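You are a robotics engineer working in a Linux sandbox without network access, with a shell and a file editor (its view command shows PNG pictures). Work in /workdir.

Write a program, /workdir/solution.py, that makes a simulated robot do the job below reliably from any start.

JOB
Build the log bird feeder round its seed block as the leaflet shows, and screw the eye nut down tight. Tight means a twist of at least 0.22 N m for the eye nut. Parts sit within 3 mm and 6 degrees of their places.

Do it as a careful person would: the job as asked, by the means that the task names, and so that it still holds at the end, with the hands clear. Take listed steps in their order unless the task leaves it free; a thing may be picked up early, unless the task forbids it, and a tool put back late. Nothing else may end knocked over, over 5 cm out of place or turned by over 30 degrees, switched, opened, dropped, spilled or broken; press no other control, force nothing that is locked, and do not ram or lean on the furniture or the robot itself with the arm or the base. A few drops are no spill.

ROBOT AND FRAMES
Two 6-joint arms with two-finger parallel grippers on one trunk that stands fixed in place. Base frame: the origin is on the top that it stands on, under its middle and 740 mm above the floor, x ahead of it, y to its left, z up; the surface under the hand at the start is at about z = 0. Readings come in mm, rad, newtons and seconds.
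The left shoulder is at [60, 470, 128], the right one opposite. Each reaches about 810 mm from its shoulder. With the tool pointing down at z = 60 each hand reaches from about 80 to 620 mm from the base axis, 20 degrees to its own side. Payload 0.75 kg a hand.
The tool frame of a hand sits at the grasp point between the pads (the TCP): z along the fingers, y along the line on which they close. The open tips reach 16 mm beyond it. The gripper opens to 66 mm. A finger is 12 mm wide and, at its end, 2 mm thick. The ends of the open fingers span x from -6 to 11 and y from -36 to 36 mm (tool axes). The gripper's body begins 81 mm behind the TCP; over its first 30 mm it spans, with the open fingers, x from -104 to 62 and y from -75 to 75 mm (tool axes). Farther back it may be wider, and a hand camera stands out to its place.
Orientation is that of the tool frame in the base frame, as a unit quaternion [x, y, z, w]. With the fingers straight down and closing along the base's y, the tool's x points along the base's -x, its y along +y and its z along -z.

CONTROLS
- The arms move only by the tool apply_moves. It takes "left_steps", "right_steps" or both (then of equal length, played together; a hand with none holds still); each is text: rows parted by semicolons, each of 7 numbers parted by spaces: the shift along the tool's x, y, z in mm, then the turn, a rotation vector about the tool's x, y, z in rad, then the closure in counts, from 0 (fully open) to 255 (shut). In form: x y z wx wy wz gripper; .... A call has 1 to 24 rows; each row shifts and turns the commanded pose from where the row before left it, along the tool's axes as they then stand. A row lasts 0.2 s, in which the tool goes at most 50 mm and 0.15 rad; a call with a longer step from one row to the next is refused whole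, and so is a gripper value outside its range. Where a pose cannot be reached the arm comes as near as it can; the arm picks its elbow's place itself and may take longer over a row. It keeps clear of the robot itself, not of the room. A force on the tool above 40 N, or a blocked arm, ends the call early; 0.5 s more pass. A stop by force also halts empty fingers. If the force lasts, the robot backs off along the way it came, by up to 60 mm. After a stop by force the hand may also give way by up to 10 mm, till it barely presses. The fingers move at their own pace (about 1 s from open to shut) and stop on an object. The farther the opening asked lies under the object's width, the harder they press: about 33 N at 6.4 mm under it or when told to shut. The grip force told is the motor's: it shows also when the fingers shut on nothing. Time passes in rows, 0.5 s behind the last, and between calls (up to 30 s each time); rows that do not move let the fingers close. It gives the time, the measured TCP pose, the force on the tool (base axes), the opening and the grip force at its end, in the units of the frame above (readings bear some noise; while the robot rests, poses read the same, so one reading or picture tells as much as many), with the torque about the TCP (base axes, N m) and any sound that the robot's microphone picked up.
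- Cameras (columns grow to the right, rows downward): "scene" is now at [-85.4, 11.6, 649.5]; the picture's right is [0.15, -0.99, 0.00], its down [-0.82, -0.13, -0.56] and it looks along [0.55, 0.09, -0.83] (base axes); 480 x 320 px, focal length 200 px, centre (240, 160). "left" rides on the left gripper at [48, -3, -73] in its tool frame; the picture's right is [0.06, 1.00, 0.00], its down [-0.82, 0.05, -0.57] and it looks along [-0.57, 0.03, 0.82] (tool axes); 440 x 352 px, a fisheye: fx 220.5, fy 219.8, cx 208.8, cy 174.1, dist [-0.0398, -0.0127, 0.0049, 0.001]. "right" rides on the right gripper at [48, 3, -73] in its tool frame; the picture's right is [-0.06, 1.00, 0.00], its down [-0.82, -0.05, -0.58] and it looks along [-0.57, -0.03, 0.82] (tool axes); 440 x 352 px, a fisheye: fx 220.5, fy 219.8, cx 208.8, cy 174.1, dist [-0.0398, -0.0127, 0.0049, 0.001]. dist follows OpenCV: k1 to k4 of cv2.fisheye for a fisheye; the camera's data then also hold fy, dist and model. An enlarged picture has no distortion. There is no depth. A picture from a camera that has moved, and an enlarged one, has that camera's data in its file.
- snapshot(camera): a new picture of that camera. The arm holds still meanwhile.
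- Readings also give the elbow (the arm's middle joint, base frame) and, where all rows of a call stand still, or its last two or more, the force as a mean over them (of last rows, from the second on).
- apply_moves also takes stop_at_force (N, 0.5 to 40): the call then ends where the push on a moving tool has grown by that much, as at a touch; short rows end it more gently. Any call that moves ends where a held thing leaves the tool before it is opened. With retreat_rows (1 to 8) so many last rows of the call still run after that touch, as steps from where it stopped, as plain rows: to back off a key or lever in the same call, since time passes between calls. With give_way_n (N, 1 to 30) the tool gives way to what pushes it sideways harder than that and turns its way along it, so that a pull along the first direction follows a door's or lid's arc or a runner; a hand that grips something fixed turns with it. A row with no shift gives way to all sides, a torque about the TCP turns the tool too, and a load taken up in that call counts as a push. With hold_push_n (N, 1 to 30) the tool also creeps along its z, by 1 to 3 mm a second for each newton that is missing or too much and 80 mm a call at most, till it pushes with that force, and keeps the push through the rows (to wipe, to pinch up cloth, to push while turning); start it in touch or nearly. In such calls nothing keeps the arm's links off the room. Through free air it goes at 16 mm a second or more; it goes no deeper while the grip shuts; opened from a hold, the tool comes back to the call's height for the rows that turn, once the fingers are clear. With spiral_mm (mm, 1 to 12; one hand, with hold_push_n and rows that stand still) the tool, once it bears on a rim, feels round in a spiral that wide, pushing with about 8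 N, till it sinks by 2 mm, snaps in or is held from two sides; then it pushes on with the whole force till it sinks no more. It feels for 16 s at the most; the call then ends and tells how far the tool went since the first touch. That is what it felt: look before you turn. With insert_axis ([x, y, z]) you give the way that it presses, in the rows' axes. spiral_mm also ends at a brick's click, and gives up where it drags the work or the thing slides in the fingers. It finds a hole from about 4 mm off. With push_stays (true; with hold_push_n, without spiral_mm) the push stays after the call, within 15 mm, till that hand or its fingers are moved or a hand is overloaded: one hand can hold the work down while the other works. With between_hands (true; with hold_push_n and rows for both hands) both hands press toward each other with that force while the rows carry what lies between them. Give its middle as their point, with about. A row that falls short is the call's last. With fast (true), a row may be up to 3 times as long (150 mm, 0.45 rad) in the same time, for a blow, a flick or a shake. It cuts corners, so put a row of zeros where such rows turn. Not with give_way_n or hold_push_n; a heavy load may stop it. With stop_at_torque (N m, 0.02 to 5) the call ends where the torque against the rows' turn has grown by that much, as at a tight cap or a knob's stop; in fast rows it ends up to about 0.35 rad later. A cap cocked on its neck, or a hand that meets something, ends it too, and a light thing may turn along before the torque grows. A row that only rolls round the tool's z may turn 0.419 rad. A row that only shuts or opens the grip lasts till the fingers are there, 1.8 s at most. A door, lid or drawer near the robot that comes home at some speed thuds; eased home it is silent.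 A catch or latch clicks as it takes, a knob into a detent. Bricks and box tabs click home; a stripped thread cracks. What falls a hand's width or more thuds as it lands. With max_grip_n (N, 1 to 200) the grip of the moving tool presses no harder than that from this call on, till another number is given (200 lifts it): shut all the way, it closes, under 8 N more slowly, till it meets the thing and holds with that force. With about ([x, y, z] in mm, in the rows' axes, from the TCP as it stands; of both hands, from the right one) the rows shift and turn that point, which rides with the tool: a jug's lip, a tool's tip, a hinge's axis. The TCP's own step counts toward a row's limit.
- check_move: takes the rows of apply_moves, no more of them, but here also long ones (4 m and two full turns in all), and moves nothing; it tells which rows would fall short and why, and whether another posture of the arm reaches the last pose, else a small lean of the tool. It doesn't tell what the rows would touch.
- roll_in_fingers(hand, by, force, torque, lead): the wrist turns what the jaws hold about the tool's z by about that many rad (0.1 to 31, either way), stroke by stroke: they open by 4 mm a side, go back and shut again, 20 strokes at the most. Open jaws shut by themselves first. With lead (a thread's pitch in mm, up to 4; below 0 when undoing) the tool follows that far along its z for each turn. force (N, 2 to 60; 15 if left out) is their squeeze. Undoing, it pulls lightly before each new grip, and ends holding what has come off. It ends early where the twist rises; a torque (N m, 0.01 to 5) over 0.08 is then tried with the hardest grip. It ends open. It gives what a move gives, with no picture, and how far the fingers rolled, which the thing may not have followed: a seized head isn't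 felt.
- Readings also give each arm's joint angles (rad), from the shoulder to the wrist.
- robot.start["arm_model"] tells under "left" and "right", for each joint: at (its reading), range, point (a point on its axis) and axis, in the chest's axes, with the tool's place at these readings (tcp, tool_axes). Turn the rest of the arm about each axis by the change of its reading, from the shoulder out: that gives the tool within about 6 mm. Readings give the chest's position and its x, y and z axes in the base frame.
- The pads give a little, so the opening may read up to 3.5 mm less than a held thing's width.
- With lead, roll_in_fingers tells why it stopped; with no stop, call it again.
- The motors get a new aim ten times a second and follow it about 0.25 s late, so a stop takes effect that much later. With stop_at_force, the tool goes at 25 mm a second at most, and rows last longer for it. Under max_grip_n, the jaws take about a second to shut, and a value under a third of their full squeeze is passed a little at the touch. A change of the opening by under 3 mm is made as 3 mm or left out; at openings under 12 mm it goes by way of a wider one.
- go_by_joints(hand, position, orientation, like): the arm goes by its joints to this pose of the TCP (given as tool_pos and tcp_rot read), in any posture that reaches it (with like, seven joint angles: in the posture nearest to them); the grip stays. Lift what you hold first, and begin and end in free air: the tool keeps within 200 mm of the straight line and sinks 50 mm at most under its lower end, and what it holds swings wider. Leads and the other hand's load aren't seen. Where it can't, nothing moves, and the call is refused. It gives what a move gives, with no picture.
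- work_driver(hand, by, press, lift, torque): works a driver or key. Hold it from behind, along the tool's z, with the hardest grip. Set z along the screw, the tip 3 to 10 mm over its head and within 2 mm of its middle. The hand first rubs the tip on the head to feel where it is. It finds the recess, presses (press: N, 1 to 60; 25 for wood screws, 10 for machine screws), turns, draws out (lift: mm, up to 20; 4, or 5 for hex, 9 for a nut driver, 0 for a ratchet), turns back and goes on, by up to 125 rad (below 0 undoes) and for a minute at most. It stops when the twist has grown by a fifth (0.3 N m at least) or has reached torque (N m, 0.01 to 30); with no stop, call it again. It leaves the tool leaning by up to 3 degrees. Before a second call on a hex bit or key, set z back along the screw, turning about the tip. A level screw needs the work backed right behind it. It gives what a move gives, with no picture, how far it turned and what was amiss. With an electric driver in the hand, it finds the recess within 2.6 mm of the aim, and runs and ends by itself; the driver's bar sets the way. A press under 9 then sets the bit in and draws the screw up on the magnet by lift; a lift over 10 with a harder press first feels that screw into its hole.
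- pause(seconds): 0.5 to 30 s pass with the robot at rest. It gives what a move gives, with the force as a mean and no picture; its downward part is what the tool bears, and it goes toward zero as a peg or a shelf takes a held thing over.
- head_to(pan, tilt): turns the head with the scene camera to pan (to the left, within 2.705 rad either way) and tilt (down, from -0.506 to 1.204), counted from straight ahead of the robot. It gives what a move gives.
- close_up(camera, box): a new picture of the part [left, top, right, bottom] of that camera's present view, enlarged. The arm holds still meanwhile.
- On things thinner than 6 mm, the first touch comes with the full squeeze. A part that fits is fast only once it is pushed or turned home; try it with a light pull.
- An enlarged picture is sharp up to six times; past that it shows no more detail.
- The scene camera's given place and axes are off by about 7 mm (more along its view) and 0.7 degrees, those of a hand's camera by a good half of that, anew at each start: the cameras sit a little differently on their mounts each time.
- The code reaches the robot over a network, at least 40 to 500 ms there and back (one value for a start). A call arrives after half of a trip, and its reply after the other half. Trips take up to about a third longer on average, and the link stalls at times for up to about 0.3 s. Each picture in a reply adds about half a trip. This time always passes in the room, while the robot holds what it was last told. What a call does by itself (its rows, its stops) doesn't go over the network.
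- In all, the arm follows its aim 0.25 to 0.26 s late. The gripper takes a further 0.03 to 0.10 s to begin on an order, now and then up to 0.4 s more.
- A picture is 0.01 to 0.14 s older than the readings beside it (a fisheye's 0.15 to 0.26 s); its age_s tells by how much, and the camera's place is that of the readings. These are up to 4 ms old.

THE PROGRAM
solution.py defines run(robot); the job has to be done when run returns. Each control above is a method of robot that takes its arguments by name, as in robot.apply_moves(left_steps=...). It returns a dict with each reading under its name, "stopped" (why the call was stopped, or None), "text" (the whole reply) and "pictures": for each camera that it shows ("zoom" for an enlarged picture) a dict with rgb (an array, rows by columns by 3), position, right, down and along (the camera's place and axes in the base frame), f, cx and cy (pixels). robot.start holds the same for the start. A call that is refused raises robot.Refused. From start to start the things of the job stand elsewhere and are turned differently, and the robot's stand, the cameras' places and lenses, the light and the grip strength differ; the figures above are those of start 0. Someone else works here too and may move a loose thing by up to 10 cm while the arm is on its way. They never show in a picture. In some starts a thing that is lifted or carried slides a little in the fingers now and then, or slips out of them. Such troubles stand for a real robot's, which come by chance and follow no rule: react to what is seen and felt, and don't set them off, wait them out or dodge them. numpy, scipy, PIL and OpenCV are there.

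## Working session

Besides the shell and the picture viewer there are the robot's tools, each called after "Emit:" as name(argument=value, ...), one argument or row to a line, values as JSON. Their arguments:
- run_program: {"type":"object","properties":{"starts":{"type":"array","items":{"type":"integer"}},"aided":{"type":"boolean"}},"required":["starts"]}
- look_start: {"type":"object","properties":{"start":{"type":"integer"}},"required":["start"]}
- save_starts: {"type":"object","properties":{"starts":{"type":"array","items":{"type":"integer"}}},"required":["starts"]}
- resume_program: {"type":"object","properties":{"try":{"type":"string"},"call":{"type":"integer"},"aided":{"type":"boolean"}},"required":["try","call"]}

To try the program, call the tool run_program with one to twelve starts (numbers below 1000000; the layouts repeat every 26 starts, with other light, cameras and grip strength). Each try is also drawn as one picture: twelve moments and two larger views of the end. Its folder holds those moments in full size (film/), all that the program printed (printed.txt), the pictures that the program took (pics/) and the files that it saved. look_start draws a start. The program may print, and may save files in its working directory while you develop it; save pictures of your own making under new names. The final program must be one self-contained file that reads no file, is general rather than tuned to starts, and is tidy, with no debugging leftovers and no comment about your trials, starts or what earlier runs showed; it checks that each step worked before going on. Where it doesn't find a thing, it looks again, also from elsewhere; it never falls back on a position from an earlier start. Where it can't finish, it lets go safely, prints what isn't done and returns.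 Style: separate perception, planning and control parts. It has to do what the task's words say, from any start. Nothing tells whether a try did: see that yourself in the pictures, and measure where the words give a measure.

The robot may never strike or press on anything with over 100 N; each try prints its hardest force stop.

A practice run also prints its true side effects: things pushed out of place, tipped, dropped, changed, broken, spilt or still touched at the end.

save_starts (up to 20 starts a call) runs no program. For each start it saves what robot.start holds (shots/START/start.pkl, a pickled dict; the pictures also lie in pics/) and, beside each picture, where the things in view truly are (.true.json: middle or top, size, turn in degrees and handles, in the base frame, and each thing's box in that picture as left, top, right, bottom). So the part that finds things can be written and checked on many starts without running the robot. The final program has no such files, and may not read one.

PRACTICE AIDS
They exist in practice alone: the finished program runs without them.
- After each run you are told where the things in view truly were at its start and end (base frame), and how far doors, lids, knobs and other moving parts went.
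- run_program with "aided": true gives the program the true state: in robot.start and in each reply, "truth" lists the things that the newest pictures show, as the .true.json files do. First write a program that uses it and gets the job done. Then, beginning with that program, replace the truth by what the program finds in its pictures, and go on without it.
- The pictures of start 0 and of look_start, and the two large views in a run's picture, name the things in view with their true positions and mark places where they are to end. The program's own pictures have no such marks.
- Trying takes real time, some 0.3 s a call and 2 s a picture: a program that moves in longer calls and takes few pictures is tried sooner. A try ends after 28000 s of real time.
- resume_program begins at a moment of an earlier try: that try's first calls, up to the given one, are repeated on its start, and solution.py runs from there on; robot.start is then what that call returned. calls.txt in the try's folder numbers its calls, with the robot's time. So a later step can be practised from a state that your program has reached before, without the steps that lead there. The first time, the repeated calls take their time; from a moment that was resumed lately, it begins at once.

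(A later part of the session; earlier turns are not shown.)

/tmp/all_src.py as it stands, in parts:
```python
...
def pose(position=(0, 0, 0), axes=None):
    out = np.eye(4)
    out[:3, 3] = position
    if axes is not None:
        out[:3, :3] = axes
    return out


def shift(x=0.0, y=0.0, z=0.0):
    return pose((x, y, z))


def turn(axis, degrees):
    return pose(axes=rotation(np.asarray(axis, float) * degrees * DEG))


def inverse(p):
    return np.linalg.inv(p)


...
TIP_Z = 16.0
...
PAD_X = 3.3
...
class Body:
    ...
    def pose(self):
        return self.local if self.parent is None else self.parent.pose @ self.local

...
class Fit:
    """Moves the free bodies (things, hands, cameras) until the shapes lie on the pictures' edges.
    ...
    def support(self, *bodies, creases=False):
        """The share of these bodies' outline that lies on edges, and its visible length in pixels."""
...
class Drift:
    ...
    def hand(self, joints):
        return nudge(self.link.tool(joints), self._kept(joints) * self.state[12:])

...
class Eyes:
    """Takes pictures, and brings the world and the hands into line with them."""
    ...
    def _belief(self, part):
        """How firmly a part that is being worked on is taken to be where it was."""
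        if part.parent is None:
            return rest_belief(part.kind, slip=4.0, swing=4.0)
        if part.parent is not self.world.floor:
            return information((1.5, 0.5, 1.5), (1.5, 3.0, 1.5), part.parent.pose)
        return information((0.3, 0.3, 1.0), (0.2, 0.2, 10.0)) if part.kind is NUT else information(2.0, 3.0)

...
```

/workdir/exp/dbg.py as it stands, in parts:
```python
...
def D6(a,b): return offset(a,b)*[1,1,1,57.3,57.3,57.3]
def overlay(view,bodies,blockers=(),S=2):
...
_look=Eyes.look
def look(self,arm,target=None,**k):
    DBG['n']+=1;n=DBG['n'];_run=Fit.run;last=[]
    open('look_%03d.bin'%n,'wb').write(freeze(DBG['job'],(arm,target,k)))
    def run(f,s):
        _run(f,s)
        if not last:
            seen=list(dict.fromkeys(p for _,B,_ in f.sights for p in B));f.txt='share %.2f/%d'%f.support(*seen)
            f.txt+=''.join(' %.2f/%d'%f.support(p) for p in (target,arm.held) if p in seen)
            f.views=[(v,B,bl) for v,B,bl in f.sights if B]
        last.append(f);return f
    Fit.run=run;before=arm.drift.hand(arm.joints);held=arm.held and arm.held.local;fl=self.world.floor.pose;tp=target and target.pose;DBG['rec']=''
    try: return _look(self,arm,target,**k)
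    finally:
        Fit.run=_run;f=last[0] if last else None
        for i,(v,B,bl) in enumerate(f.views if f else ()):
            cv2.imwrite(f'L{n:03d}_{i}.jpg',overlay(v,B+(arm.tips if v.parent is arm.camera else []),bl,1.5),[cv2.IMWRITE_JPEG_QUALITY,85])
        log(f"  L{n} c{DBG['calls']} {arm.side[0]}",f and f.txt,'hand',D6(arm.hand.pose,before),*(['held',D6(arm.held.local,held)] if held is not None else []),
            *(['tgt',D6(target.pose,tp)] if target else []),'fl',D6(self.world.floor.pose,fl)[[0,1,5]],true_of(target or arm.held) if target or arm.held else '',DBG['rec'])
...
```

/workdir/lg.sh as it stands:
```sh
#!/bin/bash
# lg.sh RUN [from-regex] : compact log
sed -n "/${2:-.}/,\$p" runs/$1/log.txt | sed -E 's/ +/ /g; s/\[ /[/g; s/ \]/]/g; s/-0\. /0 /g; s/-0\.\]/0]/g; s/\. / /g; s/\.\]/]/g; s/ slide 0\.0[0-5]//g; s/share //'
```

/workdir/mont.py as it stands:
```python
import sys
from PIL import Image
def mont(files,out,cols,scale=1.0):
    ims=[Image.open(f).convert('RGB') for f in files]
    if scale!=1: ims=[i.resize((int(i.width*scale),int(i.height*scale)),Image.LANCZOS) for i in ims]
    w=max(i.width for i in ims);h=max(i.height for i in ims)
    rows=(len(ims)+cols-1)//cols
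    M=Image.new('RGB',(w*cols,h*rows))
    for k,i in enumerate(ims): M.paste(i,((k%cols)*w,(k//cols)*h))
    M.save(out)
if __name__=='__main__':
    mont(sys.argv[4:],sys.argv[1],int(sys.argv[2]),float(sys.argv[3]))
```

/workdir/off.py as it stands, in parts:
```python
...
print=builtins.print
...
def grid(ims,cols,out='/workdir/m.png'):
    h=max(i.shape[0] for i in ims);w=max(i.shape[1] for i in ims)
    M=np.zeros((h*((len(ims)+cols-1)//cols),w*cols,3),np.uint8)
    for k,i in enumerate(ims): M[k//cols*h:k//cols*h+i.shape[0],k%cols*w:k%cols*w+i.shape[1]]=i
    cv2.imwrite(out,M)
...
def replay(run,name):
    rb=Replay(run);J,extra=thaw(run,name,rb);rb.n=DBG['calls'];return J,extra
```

```bash
cd /workdir && sed -n 150,457p src/g_planning.py
```

```text
        ways = [[start, a, b, goal] for a, b in itertools.product(*stops)]
        for way in sorted(ways, key=lambda way: np.linalg.norm(np.diff(way, axis=0) * self.WEIGHTS, axis=1).sum()):
            if self.free(*way):
                return way
        way = self._explore()
        return way and self._shorten(way)

    def _explore(self):
        """Grow a tree of ways from each end toward random postures, till the two meet."""
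        random = np.random.default_rng(0)
        trees = [[[end]] for end in self.ends]
        span = np.array([0.25, 0.5, 0.5, 0.7, 0.6, 0.7])

        def grow(tree, target):
            way = min(tree, key=lambda way: np.linalg.norm((way[-1] - target) * self.WEIGHTS))
            tree.append([*way, self.advance(way[-1], target)])
            return tree[-1]

        for k in range(1500):
            middle = self.ends[0] + random.uniform(-0.1, 1.1) * (self.ends[1] - self.ends[0])
            one = grow(trees[k % 2], np.clip(middle + span * random.normal(size=6) * 0.6, self.low, self.high))
            other = grow(trees[1 - k % 2], one[-1])
            if other[-1] is one[-1]:
                return (one + other[::-1])[::1 - 2 * (k % 2)]
        return None

    def _shorten(self, way):
        for backward in (False, True):
            way = [a + share * (b - a) for a, b in zip(way, way[1:]) for share in (0, 0.33, 0.67)] + [way[-1]]
            way, kept = way[::-1], [0]
            while kept[-1] < len(way) - 1:
                farther = (k for k in range(len(way) - 1, kept[-1] + 1, -1) if self.free(way[kept[-1]], way[k]))
                kept.append(next(farther, kept[-1] + 1))
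            way = [way[k] for k in kept]
        return way


# ======================================================================================
# Planning: how each part gets to its seat
# ======================================================================================

BACK_OFF = 40.0  # mm from which a hand comes in to a part
FIRST_TURN = 45  # degrees by which the nut has to be turned before it is let go
Grip = collections.namedtuple('Grip', 'cost arm part tool width')


def cheapest(grips):
    return min((grip for grip in grips if np.isfinite(grip.cost)), key=lambda grip: grip.cost, default=None)


def entry_height(kind, seat):
    """How high over its seat a part with a hole is when that meets the tip of the rod."""
    return ROD_TOP - seat[2, 3] - kind.mouth


def best_turns(link, places, motions, tools, openings, space, further=()):
    """For each grasp, the least cost of moving a part so in one of these places, and that place.

    The further motions are not needed, but it is better if the arm can make them too.
    """
    at = (places[:, None] @ tools).reshape(-1, 4, 4)
    stations = [motion @ at for motion in motions]
    stations = np.array([*stations, stations[-1] @ shift(z=-BACK_OFF)])
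    cost = stance_costs(link, stations, np.tile(np.minimum(openings, FULL_OPENING), len(places)), space) + blindness(at)
    cost = (cost + sum(np.minimum(strain(link, motion @ at)[1], 0.7) for motion in further)).reshape(len(places), -1)
    return cost.min(axis=0), places[cost.argmin(axis=0)]


def among_best(costs, count):
    """Indices of so many of the finite costs: the least ones, with some variety."""
    order = np.argsort(costs + np.random.default_rng(0).uniform(0, 3, len(costs)))[:count]
    return order[np.isfinite(costs[order])]


class Planner:
    """Chooses the part, the arms and the grips for one seat. A grip's tool pose is in the part's frame.

    With each retry the grasps' costs are shaken more, so that other ways get their turn.
    """

    HAND_OVER = 4.0

    def __init__(self, arms, obstacles, kind, seat, retry=0):
        self.arms, self.obstacles, self.space, self.kind, self.seat = arms, obstacles, Space(obstacles), kind, seat
        self.random = np.random.default_rng(retry)
        self.costs = kind.costs + self.random.uniform(0, min(retry, 4), len(kind.costs))
        self.seatings = {arm: self.seating(arm, kind.tools, kind.widths) for arm in arms}
        self.hardness = min((cost + kind.costs).min() for cost, _ in self.seatings.values())

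    def seating(self, arm, tools, widths):
        """For each grasp, the cost of seating the part with it, and the part's pose there."""
        kind, seat = self.kind, self.seat
        rise = 25.0 if kind.mouth is None else entry_height(kind, seat) + 15
        motions = [shift(z=height) for height in np.linspace(rise, kind.drop, int(rise / 45) + 2)]
        turns = [seat @ turn(Z, -FIRST_TURN * share) @ inverse(seat) for share in (0.5, 1, 1.4, 1.8) if kind is NUT]
        return best_turns(arm.link, seat @ kind.seated, motions + turns[:2], tools, np.add(widths, 7), self.space, turns[2:])

    def held_seating(self, arm):
        """The cost of seating what an arm holds, and the part's pose there."""
        costs, places = self.seating(arm, inverse(arm.held.local)[None], [arm.width])
        return costs[0], places[0]

    def _takings(self, arm, part, grasps):
        kind = self.kind
        cost, places = best_turns(arm.link, part.pose @ kind.alike, [shift(z=25), np.eye(4)],
                                  kind.tools[grasps], kind.widths[grasps] + 12, self.space)
        return cost + self.costs[grasps], inverse(part.pose) @ places

    def taking(self, parts):
        """The grip on one of these parts that leads to the seat most easily, or None."""
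        kind, options = self.kind, []
        for arm in self.arms:
            later = self.seatings[arm][0]
            grasps = among_best(later + self.costs, 250)
            for part in parts if len(grasps) else ():
                cost, turns = self._takings(arm, part, grasps)
                k = np.argmin(cost + later[grasps])
                options.append(Grip(cost[k] + later[grasps[k]], arm, part, turns[k] @ kind.tools[grasps[k]], kind.widths[grasps[k]]))
        for arm in self.arms:
            if min((grip.cost for grip in options), default=np.inf) > self.HAND_OVER + self.hardness + 1.5:
                options += self._taking_to_hand_over(arm, parts)
        return cheapest(options)

    def lifting(self, parts):
        """The easiest grip on one of these parts, wherever it may lead; or None."""
        kind, options = self.kind, []
        grasps = among_best(self.costs, 600)
        for arm, part in itertools.product(self.arms, parts):
            cost, turns = self._takings(arm, part, grasps)
            k = np.argmin(cost)
            options.append(Grip(cost[k], arm, part, turns[k] @ kind.tools[grasps[k]], kind.widths[grasps[k]]))
        return cheapest(options)

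    def _taking_to_hand_over(self, giver, parts):
        kind = self.kind
        grasps = among_best(self.costs, 300)
        part, cost, turns = min(((part, *self._takings(giver, part, grasps)) for part in parts), key=lambda row: row[1].min())
        few = among_best(cost, 100)
        meeting = self.meeting(giver, kind.tools[grasps[few]], kind.widths[grasps[few]], cost[few]) if len(few) else None
        if meeting is None:
            return []
        k = few[meeting[0]]
        return [Grip(meeting[2].cost, giver, part, turns[k] @ kind.tools[grasps[k]], kind.widths[grasps[k]])]

    def meeting(self, giver, tools, widths, costs):
        """How one of the giver's grips is best handed on: its index, the part's pose and the taker's grip."""
        kind, taker = self.kind, self.arms[giver is self.arms[0]]
        later = np.tile(self.seatings[taker][0] + self.costs, len(kind.alike))
        few = among_best(later, 320)
        if not len(few):
            return None
        others, other_widths = (kind.alike[:, None] @ kind.tools).reshape(-1, 4, 4)[few], kind.widths[few % len(kind.tools)]
        places = self._meeting_places()
        mine, theirs = self._holding_costs(giver, places, tools), self._holding_costs(taker, places, others)
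        total = np.array([(column[:, None] + theirs).min(axis=0) for column in mine.T])
        total += costs[:, None] + later[few] + self._hand_gaps(tools, widths.max() + 8, others, other_widths + 10)
        for i, j in zip(*np.unravel_index(np.argsort(total, axis=None)[:600:12], total.shape)):
            for place in places[np.argsort(mine[:, i] + theirs[:, j])[:8]] if np.isfinite(total[i, j]) else ():
                if self._can_meet(giver, place @ tools[i], widths[i] + 8, taker, place @ others[j], other_widths[j] + 10):
                    return i, place, Grip(total[i, j] + self.HAND_OVER, taker, None, others[j], other_widths[j])
        return None

    def _meeting_places(self):
        """Random poses for the part in free air between the arms."""
        places = np.tile(np.eye(4), (6000, 1, 1))
        places[:, :3, :3] = Rotation.from_quat(self.random.normal(size=(len(places), 4))).as_matrix()
        places[:, :3, 3] = self.random.uniform((330, -170, 130), (500, 170, 380), (len(places), 3))
        return places[self.space.distance(carry(places, self.kind.dots[::3])).min(axis=1) > 45][:2000]

    def _holding_costs(self, arm, places, tools):
        """The cost of each grasp (columns) in each place (rows); low places are better than high ones."""
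        at = places[:, None] @ tools
        palm = self.space.distance(carry(at, [(0, 0, -150)]))[..., 0]
        return strain(arm.link, at)[1] + np.where(palm > 50, places[:, None, 2, 3] / 500, np.inf) + blindness(at) / 5

    @staticmethod
    def _hand_gaps(tools, opening, others, other_openings):
        """For each pair of grasps, a cost for the nearness of the two grippers."""
        bench = shift(440, 0, 330)
        space = Space(gripper_bodies(Body(bench), opening))
        dots = carry(others, GRIPPER.dots(other_openings)[:, ::3])
        return np.array([crowding((space.distance(carry(bench @ inverse(tool), dots)) - GRIPPER.margins[::3]).min(axis=1) / 1.5 - 2)
                         for tool in tools])

    def _can_meet(self, *hands):
        """Whether each of two hands can come to its pose, and leave it, while the other is at its own."""
        for (arm, tool, opening), (other, *there) in itertools.permutations((hands[:3], hands[3:])):
            space = Space(self.obstacles + other.bodies_at(*there))
            stations = np.array([[tool @ shift(z=-back)] for back in (0, 20, BACK_OFF)])
            if stance_costs(arm.link, stations, opening, space)[0] > 8:
                return False
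        return True


def tool_at(position, lean=0.0, toward=0.0):
    """A tool pose that points down, leaning by so many degrees toward a heading."""
    return shift(*position) @ turn(Z, toward) @ turn(Y, 180 - lean)


def near(kind):
    """The distance from which a hand's camera sees such a part well."""
    return 110.0 + 0.4 * kind.size


def plan_view(arms, place, distance, space, blockers, random, slant=30.0, across=(0, 0, 0)):
    """An arm, and a pose of its hand from which the camera sees a place past the fingers; or None.

    The line of sight is to be about so many degrees off the vertical, and perhaps across a direction.
    """
    turns = np.array([tool_at((0, 0, 0), lean, toward) @ turn(Z, flip)
                      for lean in range(0, 76, 15) for toward in range(0, 360, 20) for flip in (0, 180)])
    options = []
    for arm, farther in itertools.product(arms, (1.0, 1.3, 1.7)):
        camera, tools = arm.camera.local, turns.copy()
        gaze = unit(camera[:3, 2] - 0.3 * camera[:3, 1]) * distance * farther
        tools[:, :3, 3] = place - turns[:, :3, :3] @ (camera[:3, 3] + gaze)
        back = turns[:, :3, :3] @ -gaze
        postures, cost = strain(arm.link, tools)
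        cost += ((np.arccos(unit(back)[:, 2]) / DEG - slant) / 20) ** 2 + 6 * (farther - 1) + random.uniform(0, 1, len(cost))
        cost += 8 * (first_hit(blockers, place, back)[0] < 1) + 4 * (unit(back) @ across) ** 2
        cost += crowding(clearance(arm.link, postures, FULL_OPENING, space) / 3.5 - 6)
        options.append((cost.min(), arm, tools[np.argmin(cost)]))
    cost, arm, tool = min(options, key=lambda option: option[0])
    return (arm, tool) if np.isfinite(cost) else None


def search_places(world, kind):
    """Places from which to search the whole table, those first that are near where such a part was."""
    start = world.last_seen.get(kind, (world.of(PARTS_TRAY) or [world.floor])[0].position)
    places = [np.array([x, y, 20.0]) for x in (400, 600) for y in range(-500, 501, 200)]
    return [np.array([*start[:2], 20.0])] + sorted(places, key=lambda place: np.linalg.norm(place - start))


def elbow_room(part):
    """The room round a part that a hand may need to take it."""
    return Body(pose(part.middle * (1, 1, 0)), Shape([Solid(extrude(circle(130, 12), 2, 0, 25), ANY)], step=100.0))


def hanging_poses(arm):
    """Poses of what an arm holds, with the fingers pointing down and all just clear of the ground."""
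    tools = np.array([tool_at((0, 0, 0), lean) @ turn(Z, flip) for lean in (0, 20, 40) for flip in (0, 180)])
    lowest = carry(tools, np.vstack([arm.load(), GRIPPER.dots(arm.width)]))[..., 2].min(axis=1)
    return np.array([shift(z=4 - low) @ tool @ arm.held.local for tool, low in zip(tools, lowest)])


def resting_places(arm, rests, table, obstacles, random):
    """Poses in which an arm can lay what it holds in one of these ways on a level top with room round it, the easiest first."""
    kind, space, count = arm.held.kind, Space(obstacles), 4000
    places = random.choice(rests, count)
    places[:, :3] = about(2, random.uniform(0, 2 * np.pi, count)) @ places[:, :3]
    places[:, :2, 3] += random.uniform((340, -560), (660, 560), (count, 2))
    feet = carry(places, block(kind.shape.low - 8, kind.shape.high + 8)) * (1, 1, 0)
    reach = first_hit([table, *obstacles], 1e5 * Z, feet.reshape(-1, 3) - 1e5 * Z)[0].reshape(count, -1)
    ground = np.where(np.isfinite(reach), np.maximum(1 - reach, 0) * 1e5, 1e3)
    places[:, 2, 3] += ground[:, 0]
    places = places[(np.ptp(ground, axis=1) < 1) & (ground[:, 0] < 15)]
    places = places[space.distance(carry(places, kind.dots[::2]) + 16 * Z).min(axis=1) > 14]
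    tools = shift(z=kind.drop) @ places @ inverse(arm.held.local)
    stations = np.array([shift(z=25) @ tools, tools, tools @ shift(z=-BACK_OFF)])
    cost = stance_costs(arm.link, stations, min(arm.width + 10, FULL_OPENING), space)
    cost += np.linalg.norm(places[:, :3, 3] - arm.held.position, axis=1) / 150
    return places[among_best(cost, 8)]


def rail_spots(world):
    """Poses on the rails of the tray and of the rack, with x along the rail."""
    on_tray = [shift(TRAY_RAIL_X + side * NOTCH_AT, TRAY_RAIL_Y + along, RAIL_TOP) @ turn(Z, 90)
               for side in (-1, 1) for along in (-20, 0, 20)]
    on_rack = [shift(along, row + side * NOTCH_AT, RAIL_TOP)
               for row in (-RACK_ROW, RACK_ROW) for side in (-1, 1) for along in (-70, 0, 70)]
    spots = [part.pose @ spot @ half for part in world.of(PARTS_TRAY, RACK)
             for spot in (on_rack if part.kind is RACK else on_tray) for half in spins(2)]
    return np.array(spots)


def plan_perch(arms, collar, spots, space):
    """The pinch that takes the collar to one of these spots, and the spot; or None."""
    tools, options = collar_pinches(), []
    openings, motions = np.full(len(tools), 38.0), [shift(z=20), np.eye(4)]
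    for arm in arms:
        cost, places = best_turns(arm.link, collar.pose @ COLLAR.alike, motions, tools, openings, space)
        for spot in spots:
            total = cost + best_turns(arm.link, spot[None], motions, tools, openings, space)[0] + apart(spot, collar.pose)[0] / 100
            k = np.argmin(total)
            options.append((Grip(total[k], arm, collar, inverse(collar.pose) @ places[k] @ tools[k], 27.0), spot @ tools[k]))
    return min((option for option in options if np.isfinite(option[0].cost)), key=lambda option: option[0].cost, default=None)


def plan_stroke(arms, nut, space):
    """A grip on the faces of the nut's ring, and the degrees by which to turn it clockwise; or None.

    The fingers may close a little ahead of the ring. The stroke ends where it is easy for a hand to go on.
    """
    tools = np.array([half @ grasp((0, 0, RING_Z), pitch, flip, 12)
                      for half in spins(2) for pitch in range(45, 76, 5) for flip in (0, 180)])
    angles = np.arange(0, 181, 6)
    at = (np.array([nut.pose @ turn(Z, -angle) for angle in angles])[:, None] @ tools).reshape(-1, 4, 4)
    costs = np.array([stance_costs(arm.link, np.array([at, at @ shift(z=-BACK_OFF)]), 22.0, space) + blindness(at) / 4
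                      for arm in arms]).reshape(len(arms), len(angles), -1)
    options = []
    for first, last in [(first, last) for first in range(4) for last in range(first + 2, len(angles) - 6)]:
        cost, onward = costs[:, first:last + 1].max(axis=1), costs[:, last - 1:last + 6].max(axis=1).min()
        which, k = np.unravel_index(np.argmin(cost), cost.shape)
        total = cost[which, k] + min(onward, 6) + first ** 2 - angles[last] / 30
        options.append((Grip(total, arms[which], nut, turn(Z, -angles[first]) @ tools[k], 7.0), angles[last] - angles[first]))
    return min((option for option in options if np.isfinite(option[0].cost)), key=lambda option: option[0].cost, default=None)
```

```bash
cd /workdir && ls runs/044_start91/L12[2-6]_* | tr '\n' ' '; python3 mont.py m.png 3 0.7 runs/044_start91/L122_2.jpg runs/044_start91/L122_3.jpg runs/044_start91/L123_2.jpg runs/044_start91/L123_3.jpg runs/044_start91/L126_2.jpg runs/044_start91/L126_3.jpg
```

```text
runs/044_start91/L122_0.jpg runs/044_start91/L122_1.jpg runs/044_start91/L122_2.jpg runs/044_start91/L122_3.jpg runs/044_start91/L122_4.jpg runs/044_start91/L123_0.jpg runs/044_start91/L123_1.jpg runs/044_start91/L123_2.jpg runs/044_start91/L123_3.jpg runs/044_start91/L123_4.jpg runs/044_start91/L124_0.jpg runs/044_start91/L124_1.jpg runs/044_start91/L124_2.jpg runs/044_start91/L124_3.jpg runs/044_start91/L124_4.jpg runs/044_start91/L125_0.jpg runs/044_start91/L125_1.jpg runs/044_start91/L125_2.jpg runs/044_start91/L125_3.jpg runs/044_start91/L125_4.jpg runs/044_start91/L126_0.jpg runs/044_start91/L126_1.jpg runs/044_start91/L126_2.jpg runs/044_start91/L126_3.jpg runs/044_start91/L126_4.jpg 
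```

View /workdir/m.png

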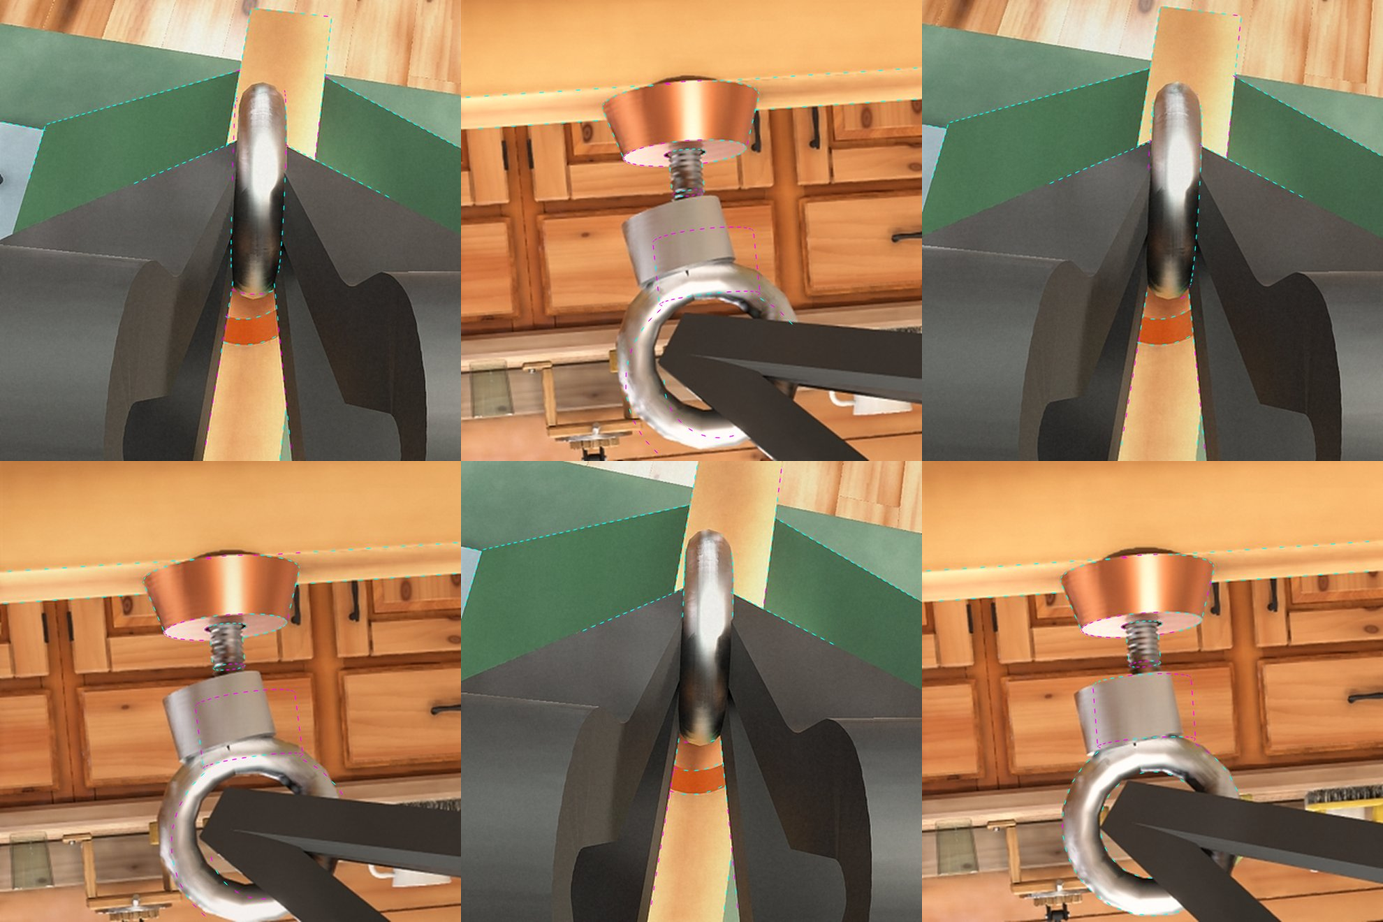

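```bash
cd /workdir && cat off.py dev.py; sed -n 195,385p src/c_vision.py
```

```text
"""offline loader with the debug layer: from off import *"""
import glob,os,json,sys
_src=''.join(open(f).read() for f in sorted(glob.glob('/workdir/src/*.py')))+'\n'+open('/workdir/exp/dbg.py').read()
open('/tmp/all_src.py','w').write(_src)
os.makedirs('/tmp/off',exist_ok=True);os.chdir('/tmp/off')
exec(compile(_src,'/tmp/all_src.py','exec'))
import builtins
print=builtins.print
def log(*a):
    if not QUIET: builtins.print(*a)
QUIET=os.environ.get("QUIET")
class NoRobot:
    class Refused(Exception): pass
def thaw(run,name,robot=None):
    return restore(robot or NoRobot(),open(f'/workdir/runs/{run}/{name}.bin','rb').read())
def grid(ims,cols,out='/workdir/m.png'):
    h=max(i.shape[0] for i in ims);w=max(i.shape[1] for i in ims)
    M=np.zeros((h*((len(ims)+cols-1)//cols),w*cols,3),np.uint8)
    for k,i in enumerate(ims): M[k//cols*h:k//cols*h+i.shape[0],k%cols*w:k%cols*w+i.shape[1]]=i
    cv2.imwrite(out,M)
def load_pic(path):
    d=json.load(open(path.replace('.png','.json')))
    d={k:(np.array(v) if isinstance(v,list) else v) for k,v in d.items()}
    d['rgb']=cv2.imread(path)[:,:,::-1].copy()
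    return d
def replies(run):
    f=open(f'/workdir/runs/{run}/replies.pkl','rb');out={}
    while True:
        try: n,c,k,r=pickle.load(f)
        except EOFError: return out
        out[n]=(c,k,r)
class Replay(NoRobot):
    """serves the recorded replies after call n"""
    def __init__(s,run,n=0):
        s.run,s.n,s.R=run,n,replies(run)
        pics=sorted((int(os.path.basename(p).split('_')[0]),p) for p in glob.glob(f'/workdir/runs/{run}/pics/*.png'))
        calls=[n for n,(c,k,r) in s.R.items() if c in('snapshot','close_up')]
        s.P=dict(zip(calls,[p for n,p in pics if n]))
    def __getattr__(s,name):
        if name.startswith('_'): raise AttributeError(name)
        def f(**k):
            s.n+=1;c,kk,r=s.R[s.n];assert c==name,(s.n,c,name)
            r=dict(r);r['pictures']={p.split('_')[-1][:-4]:load_pic(p) for p in [s.P.get(s.n)] if p}
            return r
        return f
def replay(run,name):
    rb=Replay(run);J,extra=thaw(run,name,rb);rb.n=DBG['calls'];return J,extra
"""development loader: exec the src modules into one namespace"""
import glob,os,json,pickle,sys,time
_src=''.join(open(f).read() for f in sorted(glob.glob('/workdir/src/*.py')))
open('/tmp/all_src.py','w').write(_src)
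exec(compile(_src,'/tmp/all_src.py','exec'))
np.set_printoptions(precision=2,suppress=True,linewidth=220)
def load_pic(path):
    d=json.load(open(path.replace('.png','.json')))
    d={k:(np.array(v) if isinstance(v,list) else v) for k,v in d.items()}
    d['rgb']=cv2.imread(path)[:,:,::-1].copy()
    return d
def grid(ims,cols,out='/workdir/m.png'):
    h=max(i.shape[0] for i in ims);w=max(i.shape[1] for i in ims)
    M=np.zeros((h*((len(ims)+cols-1)//cols),w*cols,3),np.uint8)
    for k,i in enumerate(ims): M[k//cols*h:k//cols*h+i.shape[0],k%cols*w:k%cols*w+i.shape[1]]=i
    cv2.imwrite(out,M)
def overlay(view,bodies,blockers=(),S=2,crop=None):
    im=cv2.resize(view.rgb[:,:,::-1].clip(0,255).astype(np.uint8),None,fx=S,fy=S,interpolation=cv2.INTER_CUBIC)
    tr=Trace(view,list(bodies),[*bodies,*[b for b in blockers if b not in bodies]])
    if len(tr.local):
        tr.scan(3)
        e,m=tr.match(tr.points(),1.2)
        for p,a,s,mm in zip(tr.pixels,tr.across,tr.span,m):
            t=a[::-1]*(1,-1)*s*0.25
            c=(255,255,0) if mm>0.4 else (255,0,255)
            cv2.line(im,tuple((((p-t+.5)*S-.5)*16).astype(int)),tuple((((p+t+.5)*S-.5)*16).astype(int)),c,1,cv2.LINE_AA,4)
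    if crop is not None: im=im[int(crop[1]*S):int(crop[3]*S),int(crop[0]*S):int(crop[2]*S)]
    return im
def P6(p): return np.r_[p[:3,3],Rotation.from_matrix(p[:3,:3]).as_euler('ZYX',degrees=True)]
            where, shape = body.pose, body.shape
            index, rim = shape.outline(carry(inverse(where), eye))
            owner.append(np.full(len(index), k))
            local.append(shape.points[index])
            points.append(carry(where, shape.points[index]))
            tangents.append(shape.tangents[index] @ where[:3, :3].T)
            outward.append((shape.normals[0][index] + shape.normals[1][index]) @ where[:3, :3].T)
            lengths.append(shape.lengths[index])
            materials.append(shape.materials[index])
            rims.append(rim)
        owner, local, points, tangents, lengths, rims, materials, outward = (
            np.concatenate(a) for a in (owner, local, points, tangents, lengths, rims, materials, outward))
        pixels = view.project(points)
        along = (view.project(points + 0.1 * tangents) - pixels) * 10
        across = unit(along[:, ::-1] * (1, -1))
        across *= np.where(np.sum(across * (view.project(points + 0.1 * outward) - pixels), axis=1) < 0, -1, 1)[:, None]
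        span = np.linalg.norm(along, axis=1) * lengths
        keep = np.flatnonzero(view.shows(pixels) & (span > 0.2))[::thin]
        rays = points[keep] + 0.15 * outward[keep] - eye
        keep = keep[first_hit(blockers, eye, rays)[0] > 1 - 0.8 / np.linalg.norm(rays, axis=1)]
        self.owner, self.local, self.rim, self.materials = owner[keep], local[keep], rims[keep], materials[keep]
        self.pixels, self.across, self.span = pixels[keep], across[keep], np.minimum(span[keep], 8.0) * thin
        sides = view.rays(self.pixels + self.SIDE * np.array([-1, 1])[:, None, None] * self.across).reshape(-1, 3)
        self.inside, self.outside = first_hit(blockers, eye, sides)[1].reshape(2, -1)
        self.inside = np.where(self.rim, self.materials, self.inside)

    def colour_fit(self, pixels, side):
        """How well the colours on both sides suit edges at these pixels (... x samples x 2)."""
        inner = self.view.likeness(pixels - side * self.across, self.inside)
        beyond = pixels + side * self.across
        outer = self.view.likeness(beyond, self.outside)
        other = 1 - self.view.likeness(beyond, self.inside)
        return inner * np.where(self.inside == self.outside, outer, np.maximum(outer, 0.8 * other) * (0.6 + 0.4 * other))

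    def score(self, moves, side=2.0):
        """How well the colours suit the outline after each of these motions of the bodies."""
        use = (self.inside != self.outside) * self.span
        moved = np.einsum('mij,nj->mni', moves[:, :3, :3], self.points()) + moves[:, None, :3, 3]
        pixels = self.view.project(moved)
        return np.where(self.view.shows(pixels), self.colour_fit(pixels, side), 0.3) @ use / max(use.sum(), 1)

    def scan(self, reach):
        """Read the picture across each sample, so many pixels to both sides."""
        self.offsets = np.arange(-reach - 1, reach + 1.01, self.STEP)
        line = self.pixels + self.offsets[:, None, None] * self.across
        self.suits = 0.1 + 0.9 * np.minimum(self.colour_fit(line, self.SIDE).T / 0.4, 1)
        self.strength = self._edge_strength(line.transpose(1, 0, 2))
        return self

    def _edge_strength(self, line):
        """How sharply the colour changes at each offset across each edge sample."""
        along = (self.across[:, ::-1] * (1, -1) * np.maximum(self.span, 2.5)[:, None])[:, None]
        colour = np.mean([self.view.sample(self.view.smooth, line + t * along) for t in (-0.4, -0.13, 0.13, 0.4)], axis=0)
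        change = np.gradient(colour, self.STEP, axis=1)
        grey = change.mean(axis=2, keepdims=True)
        level = np.sqrt(colour.mean(axis=(1, 2)) + 10)[:, None]
        return np.sqrt(grey[..., 0] ** 2 + 2 * np.sum((change - grey) ** 2, axis=2)) / level

    def points(self):
        points = np.empty_like(self.local)
        for k, body in enumerate(self.bodies):
            points[self.owner == k] = carry(body.pose, self.local[self.owner == k])
        return points

    def match(self, points, slack):
        """For each sample, how far off the best nearby edge of the picture is, and its weight."""
        now = np.sum((self.view.project(points) - self.pixels) * self.across, axis=1)
        left, mid, right = self.strength[:, :-2], self.strength[:, 1:-1], self.strength[:, 2:]
        peak = (mid > left) & (mid >= right)
        place = self.offsets[1:-1] + self.STEP * np.where(peak, (right - left) / (2 * (2 * mid - left - right) + 1e-9), 0)
        error = place - now[:, None]
        merit = (peak * self.suits[:, 1:-1] * mid ** 2 / (mid ** 2 + 0.3 ** 2) * np.minimum(mid, 3) ** 0.3
                 * np.exp(-0.5 * (error / slack) ** 2))
        best = np.arange(len(points)), merit.argmax(axis=1)
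        return error[best], np.minimum(merit[best], 1)

    def gradients(self, points):
        """How far each sample moves across its edge, in pixels per mm along the base axes."""
        pixels = self.view.project(points)
        return np.column_stack([np.sum((self.view.project(points + 0.01 * axis) - pixels) * self.across, axis=1)
                                for axis in np.eye(3)]) * 100


class Fit:
    """Moves the free bodies (things, hands, cameras) until the shapes lie on the pictures' edges.

    sights: rows of a view, the bodies to trace in it and those that may hide them;
    free maps each free body to the information of the belief that it is where it now is.
    """

    EDGE_NOISE = 2.0

    def __init__(self, sights, free):
        self.sights, self.free = sights, free
        self.belief = {body: body.local for body in free}
        self.traces, self.covariance = [], None

    def run(self, slacks):
        for slack in slacks:
            traces = [Trace(view, bodies, list(dict.fromkeys([*bodies, *blockers])))
                      for view, bodies, blockers in self.sights if bodies]
            self.traces = [trace.scan(2.5 * slack) for trace in traces if len(trace.local)]
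            for tighter in (1.0, 1.0, 0.8, 0.6):
                self._step(slack * tighter)
        return self

    def _step(self, slack):
        size = 6 * len(self.free)
        normal, gradient = np.zeros((size, size)), np.zeros(size)
        for k, (body, weight) in enumerate(self.free.items()):
            part = slice(6 * k, 6 * k + 6)
            believed = self.belief[body] if body.parent is None else body.parent.pose @ self.belief[body]
            normal[part, part] += weight
            gradient[part] += weight @ offset(believed, body.pose)
        for trace in self.traces:
            points = trace.points()
            error, merit = trace.match(points, slack)
            slope = trace.gradients(points)
            jacobian = np.zeros((len(points), size))
            for k, body in enumerate(self.free):
                sign = np.array([b.rides_on(body) for b in trace.bodies], float)[trace.owner] - trace.view.rides_on(body)
                jacobian[:, 6 * k:6 * k + 6] = sign[:, None] * np.hstack([slope, np.cross(points - body.position, slope)])
            weight = merit * trace.span / 4 / (self.EDGE_NOISE * max(1, slack / 2)) ** 2
            normal += jacobian.T @ (jacobian * weight[:, None])
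            gradient += jacobian.T @ (weight * error)
        self.covariance = np.linalg.inv(normal)
        steps = (self.covariance @ gradient).reshape(-1, 6)
        for body, step in zip(self.free, steps):
            body.pose = nudge(body.pose, step)

    def support(self, *bodies, creases=False):
        """The share of these bodies' outline that lies on edges, and its visible length in pixels."""
        good = total = 0.0
        for trace in self.traces:
            mine = np.array([body in bodies for body in trace.bodies])[trace.owner] & (trace.rim | creases)
            merit = trace.match(trace.points(), 1.2)[1]
            good += np.sum((merit * trace.span)[mine])
            total += np.sum(trace.span[mine])
        return good / max(total, 1), total

    def covariance_of(self, body):
        k = 6 * list(self.free).index(body)
        return self.covariance[k:k + 6, k:k + 6]

    def undo(self, bodies):
        for body in bodies:
            body.local = self.belief[body]


def swing_into_place(views, mover, pivot, bodies, blockers, degrees):
    """Turn the mover, which carries the cameras, about a pivot until the colours suit the bodies best."""
    look = views[0].pose[:3, :3]
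    for step, side in ((degrees / 5, 3.0), (degrees / 15, 2.0)):
        turns = np.array(list(itertools.product(range(-5, 6), range(-5, 6), (-3, 0, 3)))) * step * DEG @ look.T
        moves = np.array([shift(*pivot) @ pose(axes=rotation(t)) @ shift(*-pivot) for t in turns])
        traces = [Trace(view, bodies, blockers, thin=3) for view in views]
        score = sum(trace.score(moves, side) * trace.span.sum() for trace in traces)
        mover.pose = inverse(moves[np.argmax(score)]) @ mover.pose


def best_slide(view, bodies, blockers, frame, reach, degrees):
    """Where the colours suit some bodies best, as the first one slides and turns in a frame's x-y plane.

    Returns that pose of the first body, and by how much it suits better than the present one.
    """
    mover, start = bodies[0], bodies[0].pose
    steps = np.linspace(-reach, reach, 2 * min(int(reach / 3), 16) + 1)
    moves = np.array([shift(*frame[:3, :2] @ step) for step in itertools.product(steps, steps)])
    angles = np.linspace(-degrees, degrees, 2 * int(degrees / 6) + 1)
    turned = [frame @ turn(Z, angle) @ inverse(frame) @ start for angle in angles]
    scores = []
    for where in turned:
        mover.pose = where
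        scores.append(Trace(view, bodies, blockers, thin=3).score(moves, 4.0))
    mover.pose = start
    k, m = np.unravel_index(np.argmax(scores), np.shape(scores))
    return moves[m] @ turned[k], scores[k][m] - scores[len(angles) // 2][len(moves) // 2]


def best_fit(sights, part, starts, belief):
    """Fit a part from each of these poses, and leave it where most of its edges are found; a tie goes to the first."""
    options = []
    for start in starts:
        part.pose = start
        fit = Fit([(view, [part], blockers) for view, _, blockers in sights], {part: belief}).run((4.0, 2.0, 1.2))
        share, length = fit.support(part, creases=True)
        options.append(((share - 0.25 + 0.02 * (not options)) * length, part.pose, fit.support(part)))
    _, part.pose, support = max(options, key=lambda option: option[0])
    return support
```

```bash
cd /workdir && for r in 87 86 104 107 108 110; do echo == $r; ./lg.sh 044_start$r 'take eye nut' | sed '/dip -8/q' | grep -E '^take|^ L|misfit e' | cut -c1-150 | sed -E 's/hand \[[^]]*\]//; s/fl \[[^]]*\].*//; s/tgt \[[^]]*\]//' ; done
```

```text
== 87
take eye nut cost 10.2 left [576.9 296 24.7 -117.7 -12.5 -122.3] [583.9 294.9 35.2 152.7 1.7 -167.5] w 18.0
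 L102 c525 l 0.73/1750 0.58/942   
 L103 c531 l 0.60/1498 0.63/171  held [0.3 -0.4 0.7 0.4 0.4 -0.2] 
 L104 c538 r 0.72/3940 0.82/1218   
 L105 c543 r 0.72/4064 0.79/1295   
 L106 c557 r 0.76/6627 0.77/481  held [-0.4 0.2 1.1 0.4 0.1 0.1] 
 L107 c562 r 0.74/7273 0.78/440 0.78/564  held [-0.3 0.3 0 -0.5 -0.9 -0.2]  
 L108 c566 r 0.74/7286 0.79/440 0.82/535  held [0 0 0 -0.1 -0.2 0.2]  
 L109 c572 r 0.74/9759 0.70/1437  held [0 0 0 0.1 0.3 0.1] 
 L110 c586 r 0.74/9878 0.71/1440  held [0 0 -0.1 0 -0.1 -0.1] 
 misfit entries [[-0.5, 0.0, 3.9]]
== 86
take eye nut cost 9.9 left [582.1 396.8 22.9 -137.6 -0.3 -101.1] [588.2 390.2 31.5 132.3 -7.1 -179.7] w 18.0
 L111 c568 l 0.60/1566 0.49/1107   
 L112 c581 l 0.64/5321 0.76/622  held [-0.6 0.5 0.6 1.1 -0.8 0] 
 L113 c586 l 0.71/3115 0.62/221 0.65/528  held [-0.2 0.4 0.3 0.2 1.6 0.2]  
 L114 c590 l 0.72/3200 0.63/221 0.71/529  held [-0.2 0.1 0.3 0.1 0.6 0.3]  
 L115 c596 l 0.70/5938 0.77/1806  held [0.1 0 -0.2 1.2 -1.9 -0.1] 
 L116 c605 l 0.70/5938 0.75/1798  held [0.1 0 -0.1 0.1 0 -0.1] 
 misfit entries [[-0.2, 0.2, 2.8]]
== 104
take eye nut cost 10.7 left [586.5 346.3 22.4 -108.6 -3 -104.1] [593.6 344.4 31.4 161.5 1.9 -177] w 18.0
 L134 c728 l 0.60/1563 0.50/1065   
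 L135 c735 l 0.39/2463 0.85/254  held [-0.1 -0.4 0.5 0.2 0.3 -0.6] 
 L136 c741 r 0.56/6025 0.80/1424   
 L137 c754 r 0.69/6802 0.71/580  held [0.1 0.1 0.2 0 -0.8 0.9] 
 L138 c759 r 0.66/7600 0.49/474 0.75/624  held [0.1 0.1 -0.5 -0.2 0 -0.7]  
 L139 c763 r 0.65/7560 0.48/472 0.74/629  held [0 0 0 0 0 0]  
 L140 c769 r 0.67/9656 0.62/1651  held [-0.1 -0.1 0.4 0.3 -0.1 0] 
 L141 c784 r 0.66/9676 0.60/1647  held [0.1 0 -0.3 -0.1 0.2 -0.1] 
 L142 c799 r 0.68/9687 0.63/1651  held [-0.1 0 0.2 0.1 0.1 -0.1] 
 L143 c814 r 0.68/9769 0.62/1641  held [0 0 0.1 -0.1 -0.1 0.1] 
 L144 c824 r 0.67/9702 0.62/1660  held [-0.1 0 0 0.2 -0.1 0.1] 
 misfit entries [[0.0, -0.1, 2.6]]
== 107
take eye nut cost 4.4 left [560.6 437.3 22.1 50.8 0.9 101] [565 434 34.6 -39.5 19 179.1] w 18.0
 L122 c618 l 0.65/1814 0.55/1012   
 L123 c629 l 0.74/6176 0.82/888  held [-0.3 -0.4 -0.2 -0.3 0.9 -0.2] 
 L124 c634 l 0.67/5519 0.81/368 0.71/1136  held [0.2 -0.4 -0.2 -0.4 1 0.7]  
 L125 c638 l 0.67/5626 0.70/356 0.73/1162  held [0 0 0 -0.1 -0.2 0]  
 L126 c644 l 0.69/7949 0.72/2195  held [0 0 0.2 -0.1 0 0] 
 L127 c656 l 0.69/7936 0.74/2193  held [0 0 -0.1 -0.1 -0.1 0] 
 misfit entries [[0.0, 0.5, 3.1]]
== 108
take eye nut cost 4.7 left [589.2 384.2 23.5 5.8 -0.8 101.2] [589.7 378.5 33.1 -83.8 25.2 -179.1] w 18.0
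 L116 c596 l 0.67/1571 0.54/1021   
 L117 c611 l 0.66/5785 0.70/930  held [0.5 0.7 -0.1 2.5 0 0.5] 
 L118 c616 l 0.71/6025 0.75/326 0.67/1423  held [0.3 0.5 0 1 1.7 -1.3]  
 L119 c620 l 0.71/6059 0.71/328 0.68/1438  held [0 0 0 0.3 0 -0.1]  
 L120 c626 l 0.68/8205 0.69/2345  held [-0.1 0 0 0.6 -0.5 -0.1] 
 L121 c638 l 0.68/8142 0.68/2355  held [0 0 -0.1 0.1 -0.1 -0.1] 
 misfit entries [[-0.3, 0.5, 2.7]]
== 110
take eye nut cost 1.2 left [569.2 427.4 11.7 91.2 0.4 0.2] [569.1 434.3 39 -88.5 -50.4 179.7] w 7.0
 L123 c634 l 0.85/1543 0.81/636   
 L124 c648 l 0.71/4915 0.60/244  held [0 -0.1 -1 -0.2 0.2 -1] 
 L125 c653 l 0.69/3978 0.72/107 0.74/716  held [-0.9 -0.2 0.8 -0.2 -1.8 0.5]  
 L126 c657 l 0.72/3931 0.83/85 0.74/716  held [0.1 0 0 0.1 -0.1 0]  
 L127 c663 l 0.78/5325 0.77/986  held [0 0 0.3 0 -0.2 0] 
 misfit entries [[-0.3, 0.3, 1.6]]
```

```bash
cd /workdir && cat > t45.py <<'E'
from off import *
import time
ims=[]
for run,n in (('044_start91',120),('044_start91',122),('044_start91',125),('044_start104',140),('044_start110',127)):
    J,(arm,target,k)=replay(run,'look_%03d'%n)
    keep={}
    old=Eyes._reconsider
    def rec(self,sights,part,support,variants):
        keep['s']=sights;return old(self,sights,part,support,variants)
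    Eyes._reconsider=rec
    _look(J.eyes,arm,target,**k);Eyes._reconsider=old
    nut=arm.held;p0=nut.pose;S=keep['s'];pad=arm.hand.pose@shift(PAD_X,0,TIP_Z-6)
    print(run,n)
    for name,slacks,angles,shifts in (('a',(4,2,1.2),(0,-24,-12,12,24),[(0,0)]),('b',(12,6,3,1.2),(0,-24,-12,12,24),[(0,0)]),('c',(8,4,2,1.2),(0,-24,-12,12,24),[(0,0)]),('d',(4,2,1.2),(0,-14,14),[(0,0),(3,0),(-3,0),(0,3),(0,-3)])):
        t=time.time();opts=[]
        for a in angles:
            for x,z in shifts:
                nut.pose=pad@shift(x,0,z)@turn(Y,a)@inverse(pad)@p0
                fit=Fit([(v,[nut],b) for v,_,b in S],{nut:J.eyes._belief(nut)}).run(slacks)
                sh,l=fit.support(nut,creases=True);opts.append(((sh-0.25)*l,a,x,z,fit.support(nut)[0],nut.pose))
        b=max(opts,key=lambda o:o[0]);nut.pose=b[-1]
        print(' ',name,'%.1fs'%(time.time()-t),b[1:4],'%.2f'%b[4],D6(nut.pose,p0),[round(o[4],2) for o in opts][:5])
        if name=='b': ims.append(overlay(S[-1][0],[nut],S[-1][2],1))
grid(ims,3)
E
QUIET=1 python3 t45.py
```

```text
Traceback (most recent call last):
  File "/workdir/t45.py", line 11, in <module>
    _look(J.eyes,arm,target,**k);Eyes._reconsider=old
    ^^^^^
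NameError: name '_look' is not defined. Did you mean: 'look'?
```

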